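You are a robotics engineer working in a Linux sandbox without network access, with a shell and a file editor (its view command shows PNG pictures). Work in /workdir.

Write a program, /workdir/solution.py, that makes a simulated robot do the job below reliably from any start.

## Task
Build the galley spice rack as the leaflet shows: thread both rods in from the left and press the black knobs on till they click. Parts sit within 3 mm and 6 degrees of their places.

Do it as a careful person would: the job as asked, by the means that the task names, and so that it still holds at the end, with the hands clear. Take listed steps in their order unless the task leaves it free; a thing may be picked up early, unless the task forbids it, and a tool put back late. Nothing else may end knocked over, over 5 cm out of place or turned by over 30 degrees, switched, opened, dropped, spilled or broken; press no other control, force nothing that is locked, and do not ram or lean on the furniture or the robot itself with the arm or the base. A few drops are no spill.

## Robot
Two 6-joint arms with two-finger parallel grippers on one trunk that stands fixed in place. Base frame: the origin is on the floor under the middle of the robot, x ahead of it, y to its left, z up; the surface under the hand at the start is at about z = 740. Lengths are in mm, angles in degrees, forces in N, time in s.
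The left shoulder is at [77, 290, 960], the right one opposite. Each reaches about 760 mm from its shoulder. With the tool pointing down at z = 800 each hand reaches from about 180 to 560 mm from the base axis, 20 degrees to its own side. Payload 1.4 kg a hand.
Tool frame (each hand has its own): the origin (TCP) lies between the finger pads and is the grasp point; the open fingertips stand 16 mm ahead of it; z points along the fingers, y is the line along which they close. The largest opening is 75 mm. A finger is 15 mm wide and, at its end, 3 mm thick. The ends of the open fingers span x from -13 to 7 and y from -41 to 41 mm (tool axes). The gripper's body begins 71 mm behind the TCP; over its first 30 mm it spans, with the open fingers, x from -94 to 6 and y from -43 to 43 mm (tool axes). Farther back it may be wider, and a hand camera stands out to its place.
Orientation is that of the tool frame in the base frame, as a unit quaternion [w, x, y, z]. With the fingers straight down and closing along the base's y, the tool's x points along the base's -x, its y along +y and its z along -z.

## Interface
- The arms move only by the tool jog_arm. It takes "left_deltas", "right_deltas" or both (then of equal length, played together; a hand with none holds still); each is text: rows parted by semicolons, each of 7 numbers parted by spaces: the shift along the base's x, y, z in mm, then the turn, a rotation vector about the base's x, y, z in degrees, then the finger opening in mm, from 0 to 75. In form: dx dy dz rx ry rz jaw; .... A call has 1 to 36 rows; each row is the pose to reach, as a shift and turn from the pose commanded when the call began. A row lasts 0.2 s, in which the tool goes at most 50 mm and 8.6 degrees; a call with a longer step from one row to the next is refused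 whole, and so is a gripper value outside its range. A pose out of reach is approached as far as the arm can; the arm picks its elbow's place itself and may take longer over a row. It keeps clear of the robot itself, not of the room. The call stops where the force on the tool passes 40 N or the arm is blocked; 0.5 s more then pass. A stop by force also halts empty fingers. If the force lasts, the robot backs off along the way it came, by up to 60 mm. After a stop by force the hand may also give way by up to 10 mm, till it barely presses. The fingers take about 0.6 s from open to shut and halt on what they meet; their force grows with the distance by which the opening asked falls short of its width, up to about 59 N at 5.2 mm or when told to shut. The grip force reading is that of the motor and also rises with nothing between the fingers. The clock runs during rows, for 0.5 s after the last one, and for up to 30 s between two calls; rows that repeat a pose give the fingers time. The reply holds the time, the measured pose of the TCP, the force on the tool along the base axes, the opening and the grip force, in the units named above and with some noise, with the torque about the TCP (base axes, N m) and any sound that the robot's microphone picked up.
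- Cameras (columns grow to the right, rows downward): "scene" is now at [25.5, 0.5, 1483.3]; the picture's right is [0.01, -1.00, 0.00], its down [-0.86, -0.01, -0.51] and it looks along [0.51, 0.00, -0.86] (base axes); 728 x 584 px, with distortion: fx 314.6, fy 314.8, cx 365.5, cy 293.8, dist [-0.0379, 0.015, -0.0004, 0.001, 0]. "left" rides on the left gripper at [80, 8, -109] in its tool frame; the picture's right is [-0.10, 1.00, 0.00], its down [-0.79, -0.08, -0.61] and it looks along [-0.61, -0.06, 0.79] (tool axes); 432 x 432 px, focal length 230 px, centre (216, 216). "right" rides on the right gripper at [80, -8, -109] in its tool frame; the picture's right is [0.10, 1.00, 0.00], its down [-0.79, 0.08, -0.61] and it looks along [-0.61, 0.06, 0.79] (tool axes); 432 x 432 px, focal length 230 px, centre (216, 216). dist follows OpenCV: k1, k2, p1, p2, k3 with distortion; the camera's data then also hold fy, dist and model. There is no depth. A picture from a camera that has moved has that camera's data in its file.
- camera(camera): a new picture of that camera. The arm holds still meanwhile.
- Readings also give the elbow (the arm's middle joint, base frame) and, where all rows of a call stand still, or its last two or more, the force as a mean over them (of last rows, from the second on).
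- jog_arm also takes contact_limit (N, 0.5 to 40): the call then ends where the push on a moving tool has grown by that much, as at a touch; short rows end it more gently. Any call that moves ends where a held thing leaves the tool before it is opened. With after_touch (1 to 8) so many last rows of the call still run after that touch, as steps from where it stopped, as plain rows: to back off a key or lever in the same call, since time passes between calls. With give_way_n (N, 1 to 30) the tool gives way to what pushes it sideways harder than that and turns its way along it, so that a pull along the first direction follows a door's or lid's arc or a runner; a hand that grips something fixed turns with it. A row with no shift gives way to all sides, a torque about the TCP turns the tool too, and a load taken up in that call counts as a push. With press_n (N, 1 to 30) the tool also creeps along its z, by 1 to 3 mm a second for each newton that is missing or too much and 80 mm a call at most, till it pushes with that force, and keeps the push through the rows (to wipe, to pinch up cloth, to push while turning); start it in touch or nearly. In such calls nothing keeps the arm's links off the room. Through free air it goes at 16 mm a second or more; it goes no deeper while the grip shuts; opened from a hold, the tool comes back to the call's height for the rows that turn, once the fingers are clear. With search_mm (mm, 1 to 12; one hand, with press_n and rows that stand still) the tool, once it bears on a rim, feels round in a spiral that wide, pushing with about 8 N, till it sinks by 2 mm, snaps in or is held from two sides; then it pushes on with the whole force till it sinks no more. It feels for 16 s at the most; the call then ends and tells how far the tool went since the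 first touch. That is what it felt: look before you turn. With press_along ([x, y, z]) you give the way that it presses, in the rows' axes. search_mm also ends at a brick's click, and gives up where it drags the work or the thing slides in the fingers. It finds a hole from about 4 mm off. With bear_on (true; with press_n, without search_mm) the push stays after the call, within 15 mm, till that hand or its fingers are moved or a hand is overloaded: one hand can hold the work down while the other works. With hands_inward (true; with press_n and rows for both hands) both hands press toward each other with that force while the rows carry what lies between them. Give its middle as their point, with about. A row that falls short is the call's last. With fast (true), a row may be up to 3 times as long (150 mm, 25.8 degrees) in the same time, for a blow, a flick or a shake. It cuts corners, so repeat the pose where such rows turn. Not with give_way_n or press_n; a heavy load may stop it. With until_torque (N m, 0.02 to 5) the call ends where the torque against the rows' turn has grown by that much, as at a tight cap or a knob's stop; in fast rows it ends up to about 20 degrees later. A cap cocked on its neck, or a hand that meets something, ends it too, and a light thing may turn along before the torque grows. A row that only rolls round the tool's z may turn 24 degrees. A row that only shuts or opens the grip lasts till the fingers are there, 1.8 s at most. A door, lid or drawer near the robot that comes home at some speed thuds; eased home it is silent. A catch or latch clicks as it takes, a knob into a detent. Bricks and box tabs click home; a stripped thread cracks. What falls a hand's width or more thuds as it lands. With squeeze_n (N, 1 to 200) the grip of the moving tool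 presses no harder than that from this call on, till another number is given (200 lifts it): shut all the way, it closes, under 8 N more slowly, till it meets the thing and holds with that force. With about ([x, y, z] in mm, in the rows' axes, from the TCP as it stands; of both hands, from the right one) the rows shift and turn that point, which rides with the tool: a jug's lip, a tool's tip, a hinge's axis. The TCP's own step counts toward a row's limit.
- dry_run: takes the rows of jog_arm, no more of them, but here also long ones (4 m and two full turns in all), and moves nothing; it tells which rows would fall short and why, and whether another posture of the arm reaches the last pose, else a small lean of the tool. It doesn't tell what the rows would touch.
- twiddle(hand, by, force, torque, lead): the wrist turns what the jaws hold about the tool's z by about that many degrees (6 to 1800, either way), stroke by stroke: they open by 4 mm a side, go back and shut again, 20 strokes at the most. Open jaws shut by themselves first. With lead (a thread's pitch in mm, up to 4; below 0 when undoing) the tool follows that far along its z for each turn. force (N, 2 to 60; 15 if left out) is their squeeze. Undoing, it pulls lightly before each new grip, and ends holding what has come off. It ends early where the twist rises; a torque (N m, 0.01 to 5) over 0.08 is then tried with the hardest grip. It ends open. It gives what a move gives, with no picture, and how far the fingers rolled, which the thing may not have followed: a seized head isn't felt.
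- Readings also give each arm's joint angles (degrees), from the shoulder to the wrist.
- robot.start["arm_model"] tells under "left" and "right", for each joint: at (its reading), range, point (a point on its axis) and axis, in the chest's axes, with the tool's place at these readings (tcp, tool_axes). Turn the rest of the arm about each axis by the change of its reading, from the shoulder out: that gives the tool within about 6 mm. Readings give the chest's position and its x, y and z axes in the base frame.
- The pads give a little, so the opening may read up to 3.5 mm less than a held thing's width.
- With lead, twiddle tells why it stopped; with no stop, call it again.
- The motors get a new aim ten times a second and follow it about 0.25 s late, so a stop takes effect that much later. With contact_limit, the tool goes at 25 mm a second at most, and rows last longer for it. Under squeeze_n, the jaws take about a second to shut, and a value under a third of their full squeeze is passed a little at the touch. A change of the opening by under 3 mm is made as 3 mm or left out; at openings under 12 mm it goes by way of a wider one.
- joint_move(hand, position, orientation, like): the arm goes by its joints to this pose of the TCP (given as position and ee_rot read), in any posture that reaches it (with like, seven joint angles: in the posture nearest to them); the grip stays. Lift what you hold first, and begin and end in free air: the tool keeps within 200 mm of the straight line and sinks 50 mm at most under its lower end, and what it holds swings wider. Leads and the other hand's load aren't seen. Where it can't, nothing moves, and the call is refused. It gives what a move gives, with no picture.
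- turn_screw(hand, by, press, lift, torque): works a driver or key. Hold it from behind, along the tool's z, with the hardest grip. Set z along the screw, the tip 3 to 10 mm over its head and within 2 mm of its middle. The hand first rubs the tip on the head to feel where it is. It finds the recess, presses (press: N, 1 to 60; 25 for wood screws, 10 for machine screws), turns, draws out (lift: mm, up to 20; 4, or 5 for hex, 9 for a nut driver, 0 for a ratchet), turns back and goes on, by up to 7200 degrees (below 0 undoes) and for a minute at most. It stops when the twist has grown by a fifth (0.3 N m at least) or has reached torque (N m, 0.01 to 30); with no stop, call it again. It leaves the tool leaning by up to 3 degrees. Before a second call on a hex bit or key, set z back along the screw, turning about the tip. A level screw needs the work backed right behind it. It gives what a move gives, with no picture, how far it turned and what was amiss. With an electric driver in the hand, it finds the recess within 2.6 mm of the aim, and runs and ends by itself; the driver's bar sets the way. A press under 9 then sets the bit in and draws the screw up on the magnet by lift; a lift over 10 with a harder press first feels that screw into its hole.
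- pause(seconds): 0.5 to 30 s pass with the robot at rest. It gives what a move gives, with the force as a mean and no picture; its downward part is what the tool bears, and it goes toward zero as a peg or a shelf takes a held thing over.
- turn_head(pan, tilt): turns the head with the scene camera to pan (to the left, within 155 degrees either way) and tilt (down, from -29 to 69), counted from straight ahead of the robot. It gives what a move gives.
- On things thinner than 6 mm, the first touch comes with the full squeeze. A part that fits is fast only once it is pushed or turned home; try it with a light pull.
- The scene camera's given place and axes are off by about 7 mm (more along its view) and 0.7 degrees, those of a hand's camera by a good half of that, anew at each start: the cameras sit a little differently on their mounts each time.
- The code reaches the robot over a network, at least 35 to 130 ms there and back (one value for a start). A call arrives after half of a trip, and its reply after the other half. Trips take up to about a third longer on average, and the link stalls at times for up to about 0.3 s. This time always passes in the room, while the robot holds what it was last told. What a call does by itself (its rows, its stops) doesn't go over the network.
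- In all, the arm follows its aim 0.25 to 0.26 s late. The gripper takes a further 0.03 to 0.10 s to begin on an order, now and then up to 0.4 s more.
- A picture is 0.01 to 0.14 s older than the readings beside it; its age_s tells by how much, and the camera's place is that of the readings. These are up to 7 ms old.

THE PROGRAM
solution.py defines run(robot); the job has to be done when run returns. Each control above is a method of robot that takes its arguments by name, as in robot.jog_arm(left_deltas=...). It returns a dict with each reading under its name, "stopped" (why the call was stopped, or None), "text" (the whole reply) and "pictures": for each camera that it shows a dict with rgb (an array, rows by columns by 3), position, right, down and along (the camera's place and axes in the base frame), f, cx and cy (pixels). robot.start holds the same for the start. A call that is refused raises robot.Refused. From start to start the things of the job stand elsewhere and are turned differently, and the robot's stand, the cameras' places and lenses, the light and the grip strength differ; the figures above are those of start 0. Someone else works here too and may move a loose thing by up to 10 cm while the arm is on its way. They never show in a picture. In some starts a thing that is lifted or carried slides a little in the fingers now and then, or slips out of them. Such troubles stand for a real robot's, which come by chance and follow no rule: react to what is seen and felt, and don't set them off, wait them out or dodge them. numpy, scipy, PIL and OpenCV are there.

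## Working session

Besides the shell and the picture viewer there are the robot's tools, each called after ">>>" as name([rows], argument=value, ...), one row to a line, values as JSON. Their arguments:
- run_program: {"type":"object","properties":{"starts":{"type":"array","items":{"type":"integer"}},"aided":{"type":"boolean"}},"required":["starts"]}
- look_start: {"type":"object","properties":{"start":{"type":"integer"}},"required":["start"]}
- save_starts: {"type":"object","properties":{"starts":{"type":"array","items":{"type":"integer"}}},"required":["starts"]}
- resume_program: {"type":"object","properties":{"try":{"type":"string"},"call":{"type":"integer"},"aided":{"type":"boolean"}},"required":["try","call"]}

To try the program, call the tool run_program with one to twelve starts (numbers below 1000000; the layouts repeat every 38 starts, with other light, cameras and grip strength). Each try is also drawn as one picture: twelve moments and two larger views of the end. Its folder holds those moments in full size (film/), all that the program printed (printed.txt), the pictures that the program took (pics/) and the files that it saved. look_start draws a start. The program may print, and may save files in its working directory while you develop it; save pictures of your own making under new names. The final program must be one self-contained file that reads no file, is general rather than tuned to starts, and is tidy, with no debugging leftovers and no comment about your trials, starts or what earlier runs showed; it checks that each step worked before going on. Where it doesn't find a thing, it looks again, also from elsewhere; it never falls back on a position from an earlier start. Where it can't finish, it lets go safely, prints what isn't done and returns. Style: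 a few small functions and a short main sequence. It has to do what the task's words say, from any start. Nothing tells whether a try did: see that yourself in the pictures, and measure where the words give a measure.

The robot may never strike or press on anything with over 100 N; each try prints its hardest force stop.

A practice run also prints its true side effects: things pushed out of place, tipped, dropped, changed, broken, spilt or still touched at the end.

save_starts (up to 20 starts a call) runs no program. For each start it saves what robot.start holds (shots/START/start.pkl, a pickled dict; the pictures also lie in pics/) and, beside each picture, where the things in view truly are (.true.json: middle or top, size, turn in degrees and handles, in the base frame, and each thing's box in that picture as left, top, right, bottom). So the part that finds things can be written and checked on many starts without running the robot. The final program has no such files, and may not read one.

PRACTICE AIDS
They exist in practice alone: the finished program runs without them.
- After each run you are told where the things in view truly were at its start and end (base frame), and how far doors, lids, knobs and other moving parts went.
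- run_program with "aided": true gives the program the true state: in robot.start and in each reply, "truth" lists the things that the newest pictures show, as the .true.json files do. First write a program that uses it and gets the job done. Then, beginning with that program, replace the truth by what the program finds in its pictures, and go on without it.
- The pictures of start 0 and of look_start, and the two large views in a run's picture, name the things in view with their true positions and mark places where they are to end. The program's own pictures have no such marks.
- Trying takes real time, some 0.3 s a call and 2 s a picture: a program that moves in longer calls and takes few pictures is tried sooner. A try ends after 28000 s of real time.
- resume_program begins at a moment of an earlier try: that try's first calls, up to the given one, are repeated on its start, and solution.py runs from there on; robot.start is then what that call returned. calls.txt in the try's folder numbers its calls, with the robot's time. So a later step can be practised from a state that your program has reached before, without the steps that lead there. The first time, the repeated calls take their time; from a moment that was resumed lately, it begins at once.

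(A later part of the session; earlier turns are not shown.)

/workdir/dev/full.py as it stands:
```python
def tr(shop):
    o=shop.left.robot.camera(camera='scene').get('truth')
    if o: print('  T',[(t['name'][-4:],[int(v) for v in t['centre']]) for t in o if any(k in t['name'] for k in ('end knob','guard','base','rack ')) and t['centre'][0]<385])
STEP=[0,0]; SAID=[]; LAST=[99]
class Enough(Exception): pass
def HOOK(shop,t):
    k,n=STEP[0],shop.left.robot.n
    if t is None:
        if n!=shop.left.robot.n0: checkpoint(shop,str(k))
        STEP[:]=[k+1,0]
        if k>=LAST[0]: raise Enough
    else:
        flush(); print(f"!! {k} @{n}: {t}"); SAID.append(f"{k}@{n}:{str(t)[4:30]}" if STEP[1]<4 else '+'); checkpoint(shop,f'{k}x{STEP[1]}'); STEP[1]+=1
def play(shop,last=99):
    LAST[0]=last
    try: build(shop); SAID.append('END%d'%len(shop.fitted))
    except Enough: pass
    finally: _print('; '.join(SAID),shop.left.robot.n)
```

```bash
cd /workdir && wc -l src/*.py dev/dv.py dev/full.py && cat src/a_core.py src/g_hand.py
```

```text
   164 src/a_core.py
   160 src/b_shapes.py
   162 src/c_look.py
   155 src/d_belief.py
    79 src/e_match.py
   134 src/f_world.py
   368 src/g_hand.py
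   160 src/h_survey.py
   123 src/i_base.py
   118 src/j_plan.py
   186 src/k_take.py
   240 src/l_fit.py
    91 src/m_job.py
    80 dev/dv.py
    18 dev/full.py
  2238 total
"""Builds the galley spice rack: base, three uprights, back board, two rods, two knobs."""
import collections
import contextlib
import functools
import itertools

import cv2
import numpy as np
from scipy.linalg import block_diag
from scipy.ndimage import minimum_filter
from scipy.spatial import ConvexHull, cKDTree
from scipy.spatial.transform import Rotation

TABLE = 740.0
EX, EY, EZ = np.eye(3)


class Trouble(Exception):
    """A step did not work out."""


class NoWay(Trouble):
    """An arm can't get to a pose."""


class Lost(Trouble):
    """A thing is not where it was thought to be."""

    def __init__(self, body):
        super().__init__(f"the {body.name} is not where it was")
        self.body = body


def require(condition, complaint):
    if not condition:
        raise Trouble(complaint)


# ---------------------------------------------------------------- poses (4 x 4, mm, degrees)

def unit(v):
    return np.asarray(v, float) / (np.linalg.norm(v, axis=-1, keepdims=True) + 1e-12)


def shift(*v):
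    T = np.eye(4)
    T[:3, 3] = np.ravel(v)
    return T


def turn(*v):
    T = np.eye(4)
    T[:3, :3] = cv2.Rodrigues(np.radians(np.ravel(v).astype(float)))[0]
    return T


def frame(x, y, z, origin):
    T = np.eye(4)
    T[:3] = np.column_stack([x, y, z, origin])
    return T


def inv(T):
    out = np.eye(4)
    out[:3, :3] = T[:3, :3].T
    out[:3, 3] = -T[:3, 3] @ T[:3, :3]
    return out


def carry(T, points):
    return np.asarray(points, float) @ T[:3, :3].T + T[:3, 3]


def rotvec(T):
    return np.degrees(Rotation.from_matrix(T[:3, :3]).as_rotvec())


def nudge(step):
    return shift(step[:3]) @ turn(step[3:])


def step_of(T):
    return np.r_[T[:3, 3], rotvec(T)]


def twists(T):
    """Shifts along and turns about the axes of a frame, as motions about the base's origin (6 x 6)."""
    R = T[:3, :3]
    return np.block([[R, np.cross(T[:3, 3], R.T).T * np.pi / 180], [np.zeros((3, 3)), R]])


def gap(A, B):
    """Shift and turn, in base axes, that lead from pose A to pose B."""
    return np.r_[B[:3, 3] - A[:3, 3], rotvec(B[:3, :3] @ A[:3, :3].T)]


def moved(T, step):
    """The pose after a shift and a turn about its own origin, both in base axes."""
    out = turn(step[3:6]) @ T
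    out[:3, 3] = T[:3, 3] + step[:3]
    return out


def heading(T):
    return np.degrees(np.arctan2(T[1, 0], T[0, 0]))


def wrap(angle):
    return (angle + 180) % 360 - 180


def standing(x, y, yaw, z=TABLE):
    return shift(x, y, z) @ turn(0, 0, yaw)


def hand_down(point, yaw=0.0, pitch=0.0, roll=0.0):
    """Tool pose with the fingers down; pitch leans them away from the camera's side."""
    return shift(point) @ turn(0, 0, yaw) @ turn(0, -pitch, 0) @ turn(roll, 0, 0) @ turn(0, 180, 0)


# ---------------------------------------------------------------- kinematics

SIDES = {"left": 1, "right": -1}
LINKS = np.array([[0, 0, 0], [20, 0, 0], [0, 0, 264], [245, 0, 60], [74, 0, 0], [0, 0, 0]], float)
AXES = np.array([EZ, EY, EY, EY, EZ, EX])
FLANGE = frame(-EZ, EY, EX, [166.3, 0, -44])
LOWEST = np.array([-120, -88, -62, -88, -88, -118])
HIGHEST = np.array([120, 118, 85, 88, 88, 118])
MASSES = np.array([0, 1.5, 1.0, 0.45, 0.4, 0.75])
CENTRES = np.array([[0, 0, 0], [0, 0, 132], [122, 0, 30], [50, 0, 20], [20, 0, 0], [80, 0, -15]])


def chain(side, q):
    """Frames of the six joints, then of the tool."""
    T, frames = shift(60, 300 * side, 960), []
    for link, axis, angle in zip(LINKS, AXES, q):
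        T = T @ shift(link) @ turn(axis * angle)
        frames.append(T)
    return frames + [T @ FLANGE]


def joints_for(side, T):
    """Joint angles for a tool pose, or None where it is beyond the arm's length."""
    wrist = T @ inv(FLANGE)
    x, y, z = wrist[:3, 3] - [60, 300 * side, 960]
    swing = np.arctan2(y, x)
    M = (turn(0, 0, -np.degrees(swing)) @ wrist)[:3, :3]
    slope = np.arctan2(-M[2, 0], M[0, 0])
    out, up = np.hypot(x, y) - 20 - 74 * np.cos(slope), z + 74 * np.sin(slope)
    span, fore = np.hypot(out, up), np.hypot(245, 60)
    if not 20 < span < 264 + fore:
        return None
    shoulder = np.arctan2(out, up) - np.arccos((264 ** 2 + span ** 2 - fore ** 2) / (528 * span))
    forearm = np.arctan2(264 * np.cos(shoulder) - up, out - 264 * np.sin(shoulder)) + np.arctan2(60, 245)
    return wrap(np.degrees([swing, shoulder, forearm - shoulder, slope - forearm,
                            np.arcsin(np.clip(M[1, 0], -1, 1)), np.arctan2(-M[1, 2], M[1, 1])]))


def weight_torques(frames):
    """What the arm's own weight puts on each joint, in N m."""
    frames = np.array(frames[:6])
    moments = np.einsum("kij,kj->ki", frames, np.c_[CENTRES, np.ones(6)])[:, :3] * MASSES[:, None]
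    levers = moments[::-1].cumsum(0)[::-1] - frames[:, :3, 3] * MASSES[::-1].cumsum()[::-1, None]
    return (np.cross(levers, -9.81e-3 * EZ) * np.einsum("kij,kj->ki", frames[:, :3, :3], AXES)).sum(1)


# ---------------------------------------------------------------- keeping clear

def distances(points, shape):
    """For each point how far it is from a shape at least; below 0 inside."""
    return np.min([(points @ planes[:, :3].T + planes[:, 3]).max(1) for planes, _ in shape.blocks], 0)


def separation(movers, things, enough=40.0):
    """The least distance between two lists of placed shapes, up to what is enough."""
    least = enough
    for (a, A), (b, B) in itertools.product(movers, things):
        relative = inv(B) @ A
        corners = carry(relative, a.corners)
        if np.maximum(corners.min(0) - b.high, b.low - corners.max(0)).max() < least:
            least = min(least, max(min(distances(carry(relative, a.probes), b).min(),
                                       distances(carry(inv(relative), b.probes), a).min()), -99))
    return least


def line(A, B, step):
    """Poses from A (left out) to B, at most this many mm and half as many degrees apart."""
    way = gap(A, B)
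    n = int(max(np.linalg.norm(way[:3]), 2 * np.linalg.norm(way[3:])) / step) + 1
    return [moved(A, way * k / n) for k in range(1, n + 1)]


def sweep(a, b, step):
    n = int(np.abs(b - a).max() / step) + 1
    return [a + (b - a) * k / n for k in range(1, n + 1)]


def shortened(path, clear):
    """Cuts off a path's detours."""
    for _ in range(40):
        i, j = sorted(RANDOM.choice(len(path), 2, replace=False))
        cut = sweep(path[i], path[j], 3)
        if len(cut) < j - i and all(map(clear, cut)):
            path = path[:i + 1] + cut + path[j + 1:]
    return path


def grown_path(start, goal, clear):
    """Grows trees of clear joint angles from both ends until they meet."""
    def grow(tree, target):
        path = min(tree, key=lambda path: np.linalg.norm((path[-1] - target) * [1, 1, 1, 0.7, 0.6, 0.3]))
        for q in itertools.takewhile(clear, sweep(path[-1], target, 3)):
            tree.append(path := path + [q])
        return path
    trees = [[start]], [[goal]]
    for k in range(160):
        target = np.clip((start, goal)[k % 2] + RANDOM.normal([0, -15, -5, 10, 0, 0], 30), LOWEST + 2, HIGHEST - 2)
        first = grow(trees[k % 2], target)
        second = grow(trees[1 - k % 2], first[-1])
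        if np.allclose(first[-1], second[-1]):
            return shortened((first + second[::-1])[::1 - 2 * (k % 2)], clear)[1:]


# ---------------------------------------------------------------- moving an arm

STIFFNESS = np.array([80, 80, 80, 10, 10, 10]) * np.pi / 180
FRICTION = np.array([0.25, 0.2, 1.0, 1.0, 0.9, 0.75])
LOAD_FRICTION = np.array([0, 0.13, 0, 0, 0, 0])
SAG = np.array([0, -0.25, -0.25, 0, 0, 0])
GUARD = 20
RUN_UP = np.array([0, -2.5, 3, -2, 0, 0])
DRIFT = np.array([5, 5, 7, 1.5, 1.5, 1.5])
CLOSE = np.array([0.05, 0.05, 0.08, 0.1, 0.1, 0.15])


def drive(paths, speed=1.0):
    """Commands lists of motor angles, one list for each hand. False if the robot stopped on the way."""
    hands, rows = list(paths), []
    last = [hand.aim for hand in hands]
    for angles in zip(*paths.values()):
        ways = [gap(T, chain(hand.side, q)[-1]) for hand, q, T in zip(hands, angles, last)]
        n = int(max(max(np.linalg.norm(w[:3]) / 48, np.linalg.norm(w[3:]) / 8.3) for w in ways) / speed) + 1
        rows += [[moved(T, w * k / n) for T, w in zip(last, ways)] for k in range(1, n + 1)]
        last = rows[-1]
    while rows:
        n = -(-len(rows) // -(-len(rows) // 36))
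        while any(np.linalg.norm(gap(hand.aim, T)[3:]) > 170 for row in rows[:n] for hand, T in zip(hands, row)):
            n -= 1
        texts = collections.ChainMap(*[hand.deltas([row[k] for row in rows[:n]]) for k, hand in enumerate(hands)])
        reply = hands[0].robot.jog_arm(**texts)
        for hand in (hands[0], hands[0].other):
            hand.take(reply)
        stopped = reply["stopped"] or "out of reach" in reply["text"]
        for hand, T in zip(hands, rows[n - 1]):
            hand.aim = T
            if stopped:
                hand.rebase(1.0)
        for hand in (hands[0], hands[0].other):
            hand.mind_load()
        if stopped:
            return False
        rows = rows[n:]
    return True


class Hand(Linkage):
    """An arm with its gripper and camera. All poses that it is given are true ones."""

    def __init__(self, robot, world, name):
        super().__init__(world, SIDES[name])
        self.robot, self.world, self.name = robot, world, name
        self.other, self.load, self.force = None, None, np.zeros(3)
        self.gripper = world.add("gripper", None, np.eye(4), [0.3, 0.15, 0.3, 0.1, 0.1, 0.1], self)
        self.take(robot.start)
        self.aim, self.wish, self.jaw, self.drift = self.reading, self.q, self.width, np.zeros(6)
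        self.friction, self.sense, self.doubt = FRICTION, np.zeros(6), np.tile(np.eye(2) * 0.2 ** 2, (6, 1, 1))
        shot = robot.start["pictures"][name]
        mount = inv(self.reading) @ frame(shot["right"], shot["down"], shot["along"], shot["position"])
        self.camera = Body(world, "camera", CAMERA, nudge(step_of(mount)), [3, 3, 6, 0.45, 0.45, 0.45], self)
        self.tint = table_tint(shot["rgb"])
        self.picture = Picture(shot, self.tint)

    def take(self, reply):
        w, *v = reply[self.name + "_ee_rot"]
        self.reading = shift(reply[self.name + "_position"])
        self.reading[:3, :3] = Rotation.from_quat([*v, w]).as_matrix()
        self.width, self.reply = reply[self.name + "_gripper_width"], reply
        self.gripper.shape = gripper_shape(round(self.width))
        self.turn_to(joints_for(self.side, self.reading))

    def rebase(self, doubt):
        """Notes that the robot now commands about the pose that it has reached."""
        self.aim, self.wish, self.force, self.drift = self.reading, self.q, np.zeros(3), np.zeros(6)
        self.doubt[:, 0, 0] += doubt ** 2

    def mind_load(self):
        """Notices when the held part has slipped out of the fingers."""
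        if self.load and self.width < 2.5:
            part, self.load = self.load, None
            part.attach(None)
            part.found = False
            raise Lost(part)

    def angles(self, T):
        q = self.motors(T)
        if q is None:
            raise NoWay(f"a pose is beyond the {self.name} arm's reach")
        return q

    def frames_at(self, q):
        return self.footing @ chain(self.side, q + self.zeros + self.give * self.torques)

    @property
    def goal(self):
        """The true pose that was last aimed at."""
        return self.frames_at(self.wish)[-1] @ self.slop

    def links(self, frames, jaw=None):
        return [(gripper_shape(round(self.width if jaw is None else jaw)), frames[6]),
                (CAMERA, frames[6] @ self.camera.local), (WRIST, frames[3]), (FOREARM, frames[2])]

    def parts(self, q, jaw=None, load=True):
        frames = self.frames_at(q)
        held = self.world.family(self.load) if load and self.load else []
        return self.links(frames, jaw) + [(body.shape, frames[6] @ inv(self.pose) @ body.pose) for body in held]

    def apart(self, q, enough, other_q=None):
        """How far the two arms are from each other: truly, and by their motors, which the robot's own guard goes by."""
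        other, other_q = self.other, self.other.q if other_q is None else other_q
        by_motors = separation(self.links(chain(self.side, q)), other.links(chain(other.side, other_q)), enough)
        return separation(self.parts(q, load=False), other.parts(other_q, load=False), by_motors)

    def obstacles(self, ignore=()):
        return self.world.fixtures + [(body.shape, body.pose) for body in self.world.known()
                                      if body not in ignore and not body.rides_on(self) and body.name != "gripper"]

    @contextlib.contextmanager
    def imagined(self, T):
        """For a while the belief has the tool at this pose."""
        real, self.q = self.q, self.angles(T)
        self.correct(0)
        yield
        self.q = real
        self.correct(0)

    def room(self, q, things, enough, jaw=None, load=True):
        """How far the arm is from things, and by its motors from the robot's body."""
        by_motors = separation(self.links(chain(self.side, q), jaw), ROBOT, enough + GUARD) - GUARD
        return separation(self.parts(q, jaw, load), things, by_motors)

    def clearance(self, T, things, jaw=None, margin=3):
        """How far the arm would be from the things at this pose; far below 0 if it is out of reach."""
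        return self.room(self.motors(T, False), things, 40, jaw) if self.leeway(T) > margin else -99

    def routes(self, goal):
        """Ways through joint space that keep clear of everything."""
        things, start = self.obstacles() + self.other.parts(self.other.q, load=False), self.wish

        def room(q):
            return np.array([self.room(q, things, 23, None if self.load else self.jaw), self.apart(q, 46)])
        ends = [(q, room(q)) for q in (start, goal)]

        def clear(q):
            return (room(q) > np.min([(22, 45)] + [near - 2 + 0.6 * np.abs(q - end).max() for end, near in ends], 0)).all()
        neutral = np.array([0, -10, 0, 70, 0, 0])
        lifts = [lambda q: q, lambda q: q + [0, -4, -6, 10, 0, 0], lambda q: q + [0, -10, -10, 20, 0, 0],
                 lambda q: q + (neutral - q) * [0, 0.5, 0.5, 0.5, 0, 0], lambda q: q + (neutral - q) * [0, 1, 1, 1, 1, 0]]
        vias = [[lifts[i](start), lifts[j](goal)] for i, j in sorted(itertools.product(range(5), repeat=2), key=sum)]
        for via in vias:
            stops = [start, *np.clip(via, LOWEST + 2, HIGHEST - 2), goal]
            path = [q for a, b in zip(stops, stops[1:]) if (a != b).any() for q in sweep(a, b, 3)]
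            if all(clear(path[k]) for k in RANDOM.permutation(len(path))):
                yield path or [goal]
        yield from filter(None, (grown_path(start, goal, clear) for _ in range(2)))

    def permitted(self, path):
        """Whether the robot's own guard lets the arm follow these motor angles."""
        led = [q + self.lead(np.sign(q - before)) for before, q in zip([self.q, *path], path)]
        poses = [chain(self.side, q)[-1] for q in led[::-(len(led) // 24 + 1)][::-1]]
        return "fall short" not in self.robot.dry_run(**self.deltas(poses))["text"]

    def deltas(self, poses):
        rows = np.array([gap(self.aim, T) for T in poses])
        for last, row in zip(rows, rows[1:]):
            if np.linalg.norm(row[3:] - last[3:]) > 180:
                row[3:] -= 360 * unit(row[3:])
        return {self.name + "_deltas": ";".join(" ".join(f"{v:.3f}" for v in (*row, self.jaw)) for row in rows)}

    def lead(self, sense):
        """How far the commands must be ahead of the joints to move them this way (-1, 0 or 1 each) against friction."""
        return SAG + sense * (self.friction + LOAD_FRICTION * np.abs(self.torques))

    def commands(self, path, rest=3):
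        """What to command so that the joints follow a path. Joints that need not move are left to their friction."""
        path = np.array([self.q, *path])
        senses = np.sign(np.diff(path, axis=0)) * (np.abs(path - self.q).max(0) > CLOSE)
        self.wish, self.sense = path[-1], senses[-1]
        return [q + self.lead(sense) for q, sense in zip([*path, *[path[-1]] * rest], [senses[0], *senses, *[senses[-1]] * rest])]

    def learn(self, start, noise):
        """Where the joints came to rest tells of their friction and of the pose that the robot really commands,
        unless something was in their way."""
        went = np.where(self.sense != 0, self.sense, np.sign(self.q - start) * (np.abs(self.q - start) > 0.2))
        surprise = self.wish - self.q + self.lead(self.sense) - self.lead(went)
        H = np.c_[-np.abs(went), went]
        self.doubt = self.doubt + np.diag([0.16, 0.025]) ** 2
        PH = np.einsum("jab,jb->ja", self.doubt, H)
        variance = (PH * H).sum(1) + noise ** 2
        if (np.abs(surprise) > 1 + 4 * np.sqrt(variance)).any():
            return
        gain = PH / variance[:, None]
        offset, friction = gain.T * surprise
        self.friction = np.clip(self.friction + friction, FRICTION - 0.45, FRICTION + 0.35)
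        step = gap(self.reading, chain(self.side, self.q + offset)[-1])
        if self.doubt[:, 0, 0].min() < 0.4:
            step = np.clip(self.drift + step, -DRIFT, DRIFT) - self.drift
            self.drift = self.drift + step
        self.aim, self.doubt = moved(self.aim, step), self.doubt - gain[:, :, None] * PH[:, None]

    def run(self, path, speed=1.0, noise=0.12):
        """Follows motor angles through free air."""
        start, self.force = self.q, np.zeros(3)
        if not drive({self: self.commands(path)}, speed):
            raise Trouble(f"the {self.name} arm was stopped on its way")
        self.learn(start, noise)

    def travel(self, T, jaw=None):
        """Goes to a pose through free air. The fingers open no wider before it is there."""
        self.jaw = min(self.jaw, 75 if jaw is None else jaw)
        path = next(filter(self.permitted, itertools.islice(self.routes(self.angles(T)), 6)), None)
        if path is None:
            raise NoWay(f"the {self.name} arm finds no clear way")
        self.run(path[::-2][::-1], 0.6 if self.load else 0.9, 0.3)
        self.drift = np.zeros(6)
        if jaw is not None and jaw > self.jaw:
            self.grip(jaw)

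    def glide(self, T, step=8.0):
        """Goes along a straight line through free air. A stretched arm lands better if it always comes from above."""
        goal = self.angles(T)
        if goal[2] < 0 and np.abs(goal - self.q)[1:3].min() < 2:
            return self.run(sweep(self.q, goal + RUN_UP, 1.5) + sweep(goal + RUN_UP, goal, 1))
        self.run([self.angles(P) for P in line(self.pose, T, step)])

    def poise(self, T, point=(0, 0, 0), within=(0.6, 0.6, 0.8), axes=np.eye(4)):
        """Makes small moves until a point that rides on the tool is where it should be, along the axes of a frame.
        Gives up if something is in the way."""
        misses = []
        for attempt in range(9):
            miss = (carry(T, point) - carry(self.pose, point)) @ axes[:3, :3]
            if np.linalg.norm(miss / within) < 1 + attempt / 10 and np.linalg.norm(gap(self.pose, T)[3:]) < 0.7:
                break
            misses.append(np.linalg.norm(gap(self.pose, T)[:3]))
            if attempt > 1 and min(misses[-2:]) > 5:
                break
            self.glide(T)
        LOG.append(('poise', attempt if np.linalg.norm(miss)<5 else 9, miss))

    def pushing(self, stages, point, step):
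        """Commands for straight moves to (pose, force) stages; the force acts at a point that rides on the tool."""
        path, forces, last, force = [], [], self.pose @ shift(point), self.force
        for T, goal in stages:
            poses = line(last, T @ shift(point), step)
            poses += poses[-1:] * int(np.linalg.norm(goal - force) / 4 + 2 - len(poses))
            path += [self.angles(P @ shift(-np.array(point))) for P in poses]
            forces += list(np.linspace(force, goal, len(poses) + 1)[1:])
            last, force = poses[-1], goal
        give = self.joint_levers(last[:3, 3]) * 0.18 / np.pi / STIFFNESS[:, None]
        forces, self.force = [self.force] + forces + [force] * 3, force
        return [q + give @ f for q, f in zip(self.commands(path), forces)]

    def push(self, *stages, point=np.zeros(3), step=1.5):
        """Goes slowly through stages in which it may touch something. Tells how far the point stays from its goal."""
        drive({self: self.pushing(stages, point, step)})
        miss = carry(stages[-1][0], point) - carry(self.pose, point)
        LOG.append(('say', 'push', miss))
        return miss

    def creep(self, T, step=2.0):
        return self.push((T, np.zeros(3)), step=step)

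    def relax(self):
        """Takes away whatever push the arm still has."""
        self.wish, self.force = self.q, np.zeros(3)
        drive({self: [self.q + SAG] * 3})

    def back_off(self):
        """Makes a short move to where there is more room, if the arm has got too near to something."""
        things = self.obstacles()

        def room(T):
            return min(self.clearance(T, things, margin=0), self.apart(self.angles(T), 60) - 30) if self.leeway(T) > 0 else -99
        now = room(self.pose)
        ways = [way for way in unit(RANDOM.normal(0, 1, (40, 3))) if room(shift(10 * way) @ self.pose) > now]
        if now < 8 and ways:
            self.creep(max((shift(35 * way) @ self.pose for way in ways), key=room), 20)

    def grip(self, jaw):
        """Opens or shuts the fingers and tells the opening."""
        if self.jaw < self.width - 2 < jaw:
            self.relax()
            self.doubt[:, 0, 0] += 0.3 ** 2
        self.jaw = jaw
        drive({self: [joints_for(self.side, self.aim)] * 3})
        return self.width

    def hold(self, part, grip):
        """Notes that the fingers have shut on a part, which now lies flat and midway between them."""
        G = grip.pose @ nudge(step_of(inv(part.pose @ grip.taken) @ self.pose) * [1, 0, 1, 0, 1, 0])
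        part.put(inv(G), [1.2, 0.25, 1.2, 0.4, 1.5, 0.4], self, G)
        self.load, self.hold_grip = part, grip

    def look(self):
        """Takes a picture. Tells for each body in view whether it is where it was thought to be."""
        self.picture = Picture(self.robot.camera(camera=self.name)["pictures"][self.name], self.tint)
        bodies = [body for body in self.world.known() if body.name != "gripper"]
        self.world.screens = self.other.parts(self.other.q)[1:4]
        if self.width > 70 and not self.load:
            self.world.check(self.picture, self.camera, [self.gripper], FLOOR * 2)
        return self.world.observe(self.picture, self.camera, bodies)

    def vantages(self, target, ranges, aside):
        """Clear poses from which the camera has a point in the free part of its picture, off its middle by up to aside."""
        things, mount = self.obstacles(), self.camera.local
        for k in range(9000):
            bold = min(k / 2000, 1)
            T = hand_down([0, 0, 0], *RANDOM.uniform([-140, -35, -50], [140, 60, 50]) * (1 + 0.3 * bold))
            sight = (T @ mount)[:3, :3] @ unit([0, -0.45, 1] + RANDOM.uniform(-1, 1, 3) * [aside, aside / 2, 0])
            T[:3, 3] = target - sight * (RANDOM.uniform(*ranges) + 110 * bold) - T[:3, :3] @ mount[:3, 3]
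            if sight[2] < -0.3 and self.leeway(T) > 6 and self.apart(self.angles(T), 66) > 65 - 12 * bold:
                if self.clearance(T, things, None if self.load else 75) > 25:
                    yield T
```

```bash
cd /workdir && cat src/h_survey.py src/i_base.py
```

```text
# ---------------------------------------------------------------- finding the things

def slab(*ranges):
    return Shape("").box(*ranges).done(), np.eye(4)


def leaflets(foot):
    """They stand behind the parts and lean back."""
    return Shape("").box((0, 300), (-900, 900), (0, 300)).done(), shift(foot, 0, TABLE) @ turn(0, 24, 0)


BENCH = slab((100, 1000), (-900, 900), (600, TABLE))
ROBOT = [slab((-200, 150), (-460, 460), (850, 892)), slab((-100, 70), (-70, 70), (850, 1600)),
         slab((-20, 125), (235, 365), (892, 1020)), slab((-20, 125), (-365, -235), (892, 1020))]


def around(centre, radius):
    return lambda spots: np.linalg.norm(spots[:, :2] - centre[:2], axis=1) < radius


def rests(shape):
    """The ways in which a thing lies on the bench."""
    return [standing(0, 0, 0, TABLE - shape.low[2])]


class Workshop:
    """The robot's two hands and the things of the job."""

    def __init__(self, robot):
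        self.robot, self.world = robot, (world := World())
        self.left, self.right = self.hands = [Hand(robot, world, name) for name in SIDES]
        self.left.other, self.right.other = self.right, self.left
        world.fixtures = [slab((100, 1000), (-900, 900), (600, 850)), leaflets(630), *ROBOT]
        self.base = world.add("base", BASE)
        self.holders = [world.add(*named) for named in (("upright holder", UPRIGHT_HOLDER),
                                                        ("board holder", BOARD_HOLDER), ("rod rest", ROD_REST))]
        self.uprights = [world.add("upright", UPRIGHT, shift(x, 7, 23), [0.7, 0.7, 0.3, 0.4, 1, 0.7], self.holders[0])
                         for x in (-52, 0, 52)]
        self.board = world.add("back board", BOARD, shift(0, 0, 6), [1.5, 0.7, 0.3, 1.5, 0.2, 0.5], self.holders[1])
        self.rods = [world.add("rod", ROD, shift(0, y, 21), [3, 0.7, 0.3, 0, 0.2, 0.4], self.holders[2]) for y in (-24, 24)]
        self.knobs = [world.add("knob", KNOB) for _ in range(2)]
        self.surveyed, self.site, self.bad_sites, self.fitted = False, None, [], []

    def things(self):
        return [body for body in self.world.known() if body.name != "gripper"]


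def parking(hand):
    return hand_down([280, 370 * hand.side, 1010], 0, 10)


def parked(hand):
    return np.linalg.norm(gap(hand.pose, parking(hand))) < 25


def park(hand):
    if not parked(hand):
        hand.travel(parking(hand))


def view(hand, target, ranges, merit, among=12, aside=0.15):
    """Goes to the best of some vantage points and looks."""
    poses = list(itertools.islice(hand.vantages(np.asarray(target, float), ranges, aside), among))
    for T in sorted(poses, key=merit, reverse=True)[:3]:
        with contextlib.suppress(NoWay):
            hand.travel(T, None if hand.load else 75)
            return hand.look()
    raise NoWay(f"the {hand.name} camera can't get a view")


def steepness(hand, target):
    return lambda T: unit((T @ hand.camera.local)[:3, 3] - target)[2]


def novelty(hand, body):
    """How unsure the camera's place would be at a pose."""
    def merit(T):
        with hand.imagined(T):
            return np.diag(hand.world.spread(hand.camera, body)) @ [1, 1, 1, 9, 9, 9]
    return merit


def find(hand, body, centre, radius, yaws=range(0, 360, 12)):
    """Searches the bench round a point, from one place after another, and confirms the find from a second place."""
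    last, body.found = body.pose, False
    for attempt in range(7):
        aside = turn(0, 0, 120 * attempt)[:3, 0] * radius * (0.5 if attempt > 1 else 0)
        target = np.r_[centre[:2], TABLE + 20] + aside
        view(hand, target, (260, 340) if body.shape is KNOB else (330, 420), steepness(hand, target))
        if hand.world.search(hand.picture, hand.camera, body, rests(body.shape), yaws, around(centre, radius)):
            eye = unit(hand.camera.pose[:3, 3] - body.middle)
            if view(hand, body.middle, (230, 330), lambda T: -abs(unit((T @ hand.camera.local)[:3, 3] - body.middle) @ eye - 0.88)).get(body):
                return
        body.local, body.found = last, False
    raise Trouble(f"the {body.name} was not found")


def calibrate(hand, body):
    """Looks at a body from all sorts of postures, which brings out the arm's errors."""
    for _ in range(5):
        view(hand, body.middle, (240, 380), novelty(hand, body))


def fence(shop):
    """Marks as out of bounds the leaflets behind the job's things and the other job's parts to their left."""
    x, y, _ = np.vstack([carry(body.pose, body.shape.corners) for body in shop.things()]).max(0)
    shop.world.fixtures = [BENCH, leaflets(x + 10), slab((390, 900), (max(y + 5, 200), 900), (600, TABLE + 52)), *ROBOT]


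def survey(shop):
    left, right = shop.hands
    for hand in shop.hands:
        park(hand)
    find(right, shop.base, np.array([390, -50]), 260)
    calibrate(right, shop.base)
    find(right, shop.holders[2], np.array([620, -190]), 230, range(-150, -29, 12))
    for knob in shop.knobs:
        find(right, knob, np.array([440, -240]), 250, range(0, 180, 20))
    park(right)
    calibrate(left, shop.base)
    find(left, shop.holders[0], np.array([420, 160]), 230)
    find(left, shop.holders[1], np.array([600, 120]), 240, range(-180, 0, 12))
    park(left)
    fence(shop)
    shop.surveyed = True


def sighted(hand, body):
    """Looks from above at the place where a body should be."""
    return body.located and view(hand, body.middle, (260, 340), steepness(hand, body.middle)).get(body)


def find_again(shop, body):
    """Looks for a thing where it should be, then for what it stood on, then for itself all round that place."""
    if isinstance(body.parent, Hand):
        return body.loosen(SLIPPED * 3, inv(body.local))
    hand = max(shop.hands, key=lambda hand: body.middle[1] * hand.side - 1000 * bool(hand.load))
    park(hand.other)
    shop.world.fixtures.append(slab(*[(c - 220, c + 220) for c in body.middle[:2]], (600, TABLE + 110)))
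    try:
        for thing in dict.fromkeys([body.lead, body]):
            if not (sighted(hand, thing) or sighted(hand, thing)):
                thing.attach(None)
                find(hand, thing, thing.middle, 170)
    finally:
        fence(shop)
    if hand.other.load:
        park(hand)


def approach(hand, body, G, before, jaw):
    """Brings the tool to just before a pose G on a body, correcting by sight on the way."""
    far = moved(np.eye(4), step_of(before) * 2)
    hand.travel(far @ body.pose @ G, jaw)
    for offset in (far, before):
        if not hand.look().get(body):
            raise Lost(body)
        hand.poise(before @ body.pose @ G, within=(1.5, 1.5, 2) if offset is far else (0.7, 0.7, 1.5))


# ---------------------------------------------------------------- sliding the base to where both hands can work on it

GRID = np.arange(240, 661, 10), np.arange(-340, 261, 10), np.arange(-180, 180, 7.5)


def upright_takes(shop):
    """For each hand and pitch how easily the uprights can be taken, the easiest first."""
    def eased(hand, upright, pitch):
        grip = next(grip for grip in GRIPS[UPRIGHT] if not grip.lean)._replace(pose=hand_down([0, -6, 72], 90, pitch))
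        return 99 if upright in shop.fitted or upright is hand.load else best_take(hand, upright, grip, hand.obstacles())[0]
    return {(hand, pitch): sorted((eased(hand, upright, pitch) for upright in shop.uprights), reverse=True)
            for hand in shop.hands for pitch in (-10, 0, 10, 20)}


def site_leeway(shop, site, takes):
    """The joints' least leeway over the moves that the building will take, with the base at this place.
    Near the robot's body the hands can't lean back far."""
    left, right = shop.hands
    needs = [left.leeway(site @ hand_down([x, -28, 50], 0, 10)) for x in (-335, -120)]
    needs += [right.leeway(site @ hand_down([150, -28, 46], 180, 35))]
    needs += [0.6 * (carry(site, [x, -28, 0])[0] - 215) for x in (-335, 220)]
    for k, x in list(enumerate(SLOTS[::-1]))[len(shop.fitted):]:
        best, most = -99, 0.4 * (carry(site, [x, 0, 0])[0] - 292)
        for (hand, pitch), eases in takes.items():
            if pitch <= most and min(eases[k], 24) > best:
                best = max(best, min(eases[k], hand.leeway(site @ hand_down([x, -6, 125], 90, pitch))))
        needs.append(best)
    return min(needs)


def astray(pose, site):
    """How far the farther end of the base is from where it would be at a site."""
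    ends = [[-118, 0, 0], [118, 0, 0]]
    return np.inf if site is None else np.linalg.norm(carry(pose, ends) - carry(site, ends), axis=1).max()


def sliding_way(shop):
    """The best way over the bench, as rows of x, y and yaw, from where the base lies to a good site."""
    others = [body for body in shop.things() if body.lead is not shop.base and not isinstance(body.parent, Hand)]
    points = np.vstack([carry(body.pose, body.shape.probes)[:, :2] for body in others])
    points = np.unique(np.round(points / 6), axis=0) * 6
    x, y, yaw = np.meshgrid(*GRID, indexing="ij")
    room = np.zeros(x.shape)
    for k, angle in enumerate(GRID[2]):
        offsets = (points - np.stack([x[..., k], y[..., k]], -1)[:, :, None]) @ turn(0, 0, angle)[:2, :2]
        room[..., k] = (np.abs(offsets) - BASE.high[:2]).max(-1).min(-1)
    toll = 1 + (np.clip(35 - room, 0, None) / 8) ** 3 + np.clip(270 - x, 0, None) / 8
    cost = np.full(x.shape, np.inf)
    takes = upright_takes(shop)
    for cell in map(tuple, np.argwhere((x >= 270) & (x <= 360) & (y % 20 == 0) & (np.abs(yaw + 90) < 25) & (room > 5))):
        site = standing(x[cell], y[cell], yaw[cell])
        strain = max(24 - site_leeway(shop, site, takes), 0) + 25 * sum(astray(site, bad) < 40 for bad in shop.bad_sites)
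        aside = abs(x[cell] - 320) + 4 * max(300 - x[cell], 0) + abs(y[cell]) / 2 + abs(yaw[cell] + 90)
        cost[cell] = 10 * toll[cell] + strain ** 2 + aside / 2
    for _ in range(120):
        cost = np.minimum(cost, toll + minimum_filter(cost, 3, mode=("nearest", "nearest", "wrap")))
    here = [*shop.base.pose[:2, 3], heading(shop.base.pose)]
    cell = tuple(np.abs(axis - value).argmin() for axis, value in zip(GRID, here))
    way, steps = [cell], sorted(itertools.product((-1, 0, 1), repeat=3), key=np.linalg.norm)
    while True:
        near = [(*np.clip(np.add(cell, step)[:2], 0, np.subtract(x.shape[:2], 1)), (cell[2] + step[2]) % x.shape[2]) for step in steps]
        best = min(near, key=lambda c: round(cost[c], 1))
        if not cost[best] + toll[cell] < cost[cell] + 0.2:
            break
        way.append(cell := best)
    way = np.array([here] + [(x[c], y[c], yaw[c]) for c in way[1:]])
    way[:, 2] = np.unwrap(way[:, 2], period=360)
    way[1:-1] = (way[:-2] + way[1:-1] + way[2:]) / 3
    return way


def pinches(shop):
    """The base is wider than the gripper opens: it is pinched between an end slot and that end, or by an upright in it."""
    if shop.fitted:
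        return [(upright.local @ hand_down([0, -6, 82], yaw, pitch), 9, 28)
                for pitch in (0, -15, 20) for upright in shop.fitted[:3] for yaw in (90, -90)]
    return [(hand_down([x, -6, 21], yaw, pitch) @ shift(4, 0, 0), 13.5, 19.5)
            for pitch in (0, -15, 20) for x in (-111.2, 111.2) for yaw in (90, -90)]


def slide(shop, poses):
    """Slides the base through as many of these poses as one hand can reach."""
    base = shop.base

    def reach(hand, G, width, jaw):
        near, far = hand.obstacles([base]), hand.obstacles(shop.world.family(base))
        if hand.load or min(hand.clearance(shift(0, 0, z) @ base.pose @ G, near, jaw, 6) for z in (0, 40)) < 1:
            return 0
        return len(list(itertools.takewhile(lambda P: hand.clearance(P @ G, far, width, 6) > 4, poses)))
    count, hand, G, width, jaw = max(((reach(hand, *pinch), hand, *pinch) for pinch in pinches(shop) for hand in shop.hands),
                                     key=lambda c: c[0])
    LOG.append(('say', 'slide', len(poses), count, hand.name, G[:3, 3], show(base.pose), show(poses[-1])))
    if count < min(3, len(poses)):
        return False
    park(hand.other)
    approach(hand, base, G, shift(0, 0, 17), jaw)
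    if hand.creep(base.pose @ G)[2] > -5 and width - 4 < hand.grip(0) < width + 2:
        base.attach(hand)
        hand.load = base
        with contextlib.suppress(Trouble):
            hand.run([hand.angles(P @ G) for P in poses[:count]], 0.4)
            hand.poise(poses[count - 1] @ G, within=(3, 3, 3))
            hand.creep(shift(0, 0, TABLE - poses[0][2, 3]) @ hand.goal)
        hand.load, base.found = None, True
        base.attach(None)
        base.put(standing(*base.pose[:2, 3], heading(base.pose)), [3, 4, 0.1, 0.05, 0.05, 3])
    hand.grip(jaw)
    hand.creep(shift(0, 0, 45) @ hand.pose, 4)
    if not hand.look().get(base):
        raise Lost(base)
    return True


def place_base(shop):
    """Brings the base, with what is built on it, to where both hands can work on it, as near as it will go."""
    for attempt in range(7 if astray(shop.base.pose, shop.site) > 28 else 0):
        way = sliding_way(shop)
        shop.site = standing(*way[-1])
        poses = [standing(*row, TABLE + (2 if shop.fitted else 4)) for row in way]
        if astray(shop.base.pose, shop.site) < 12 + 2 * attempt or not slide(shop, poses):
            return
```

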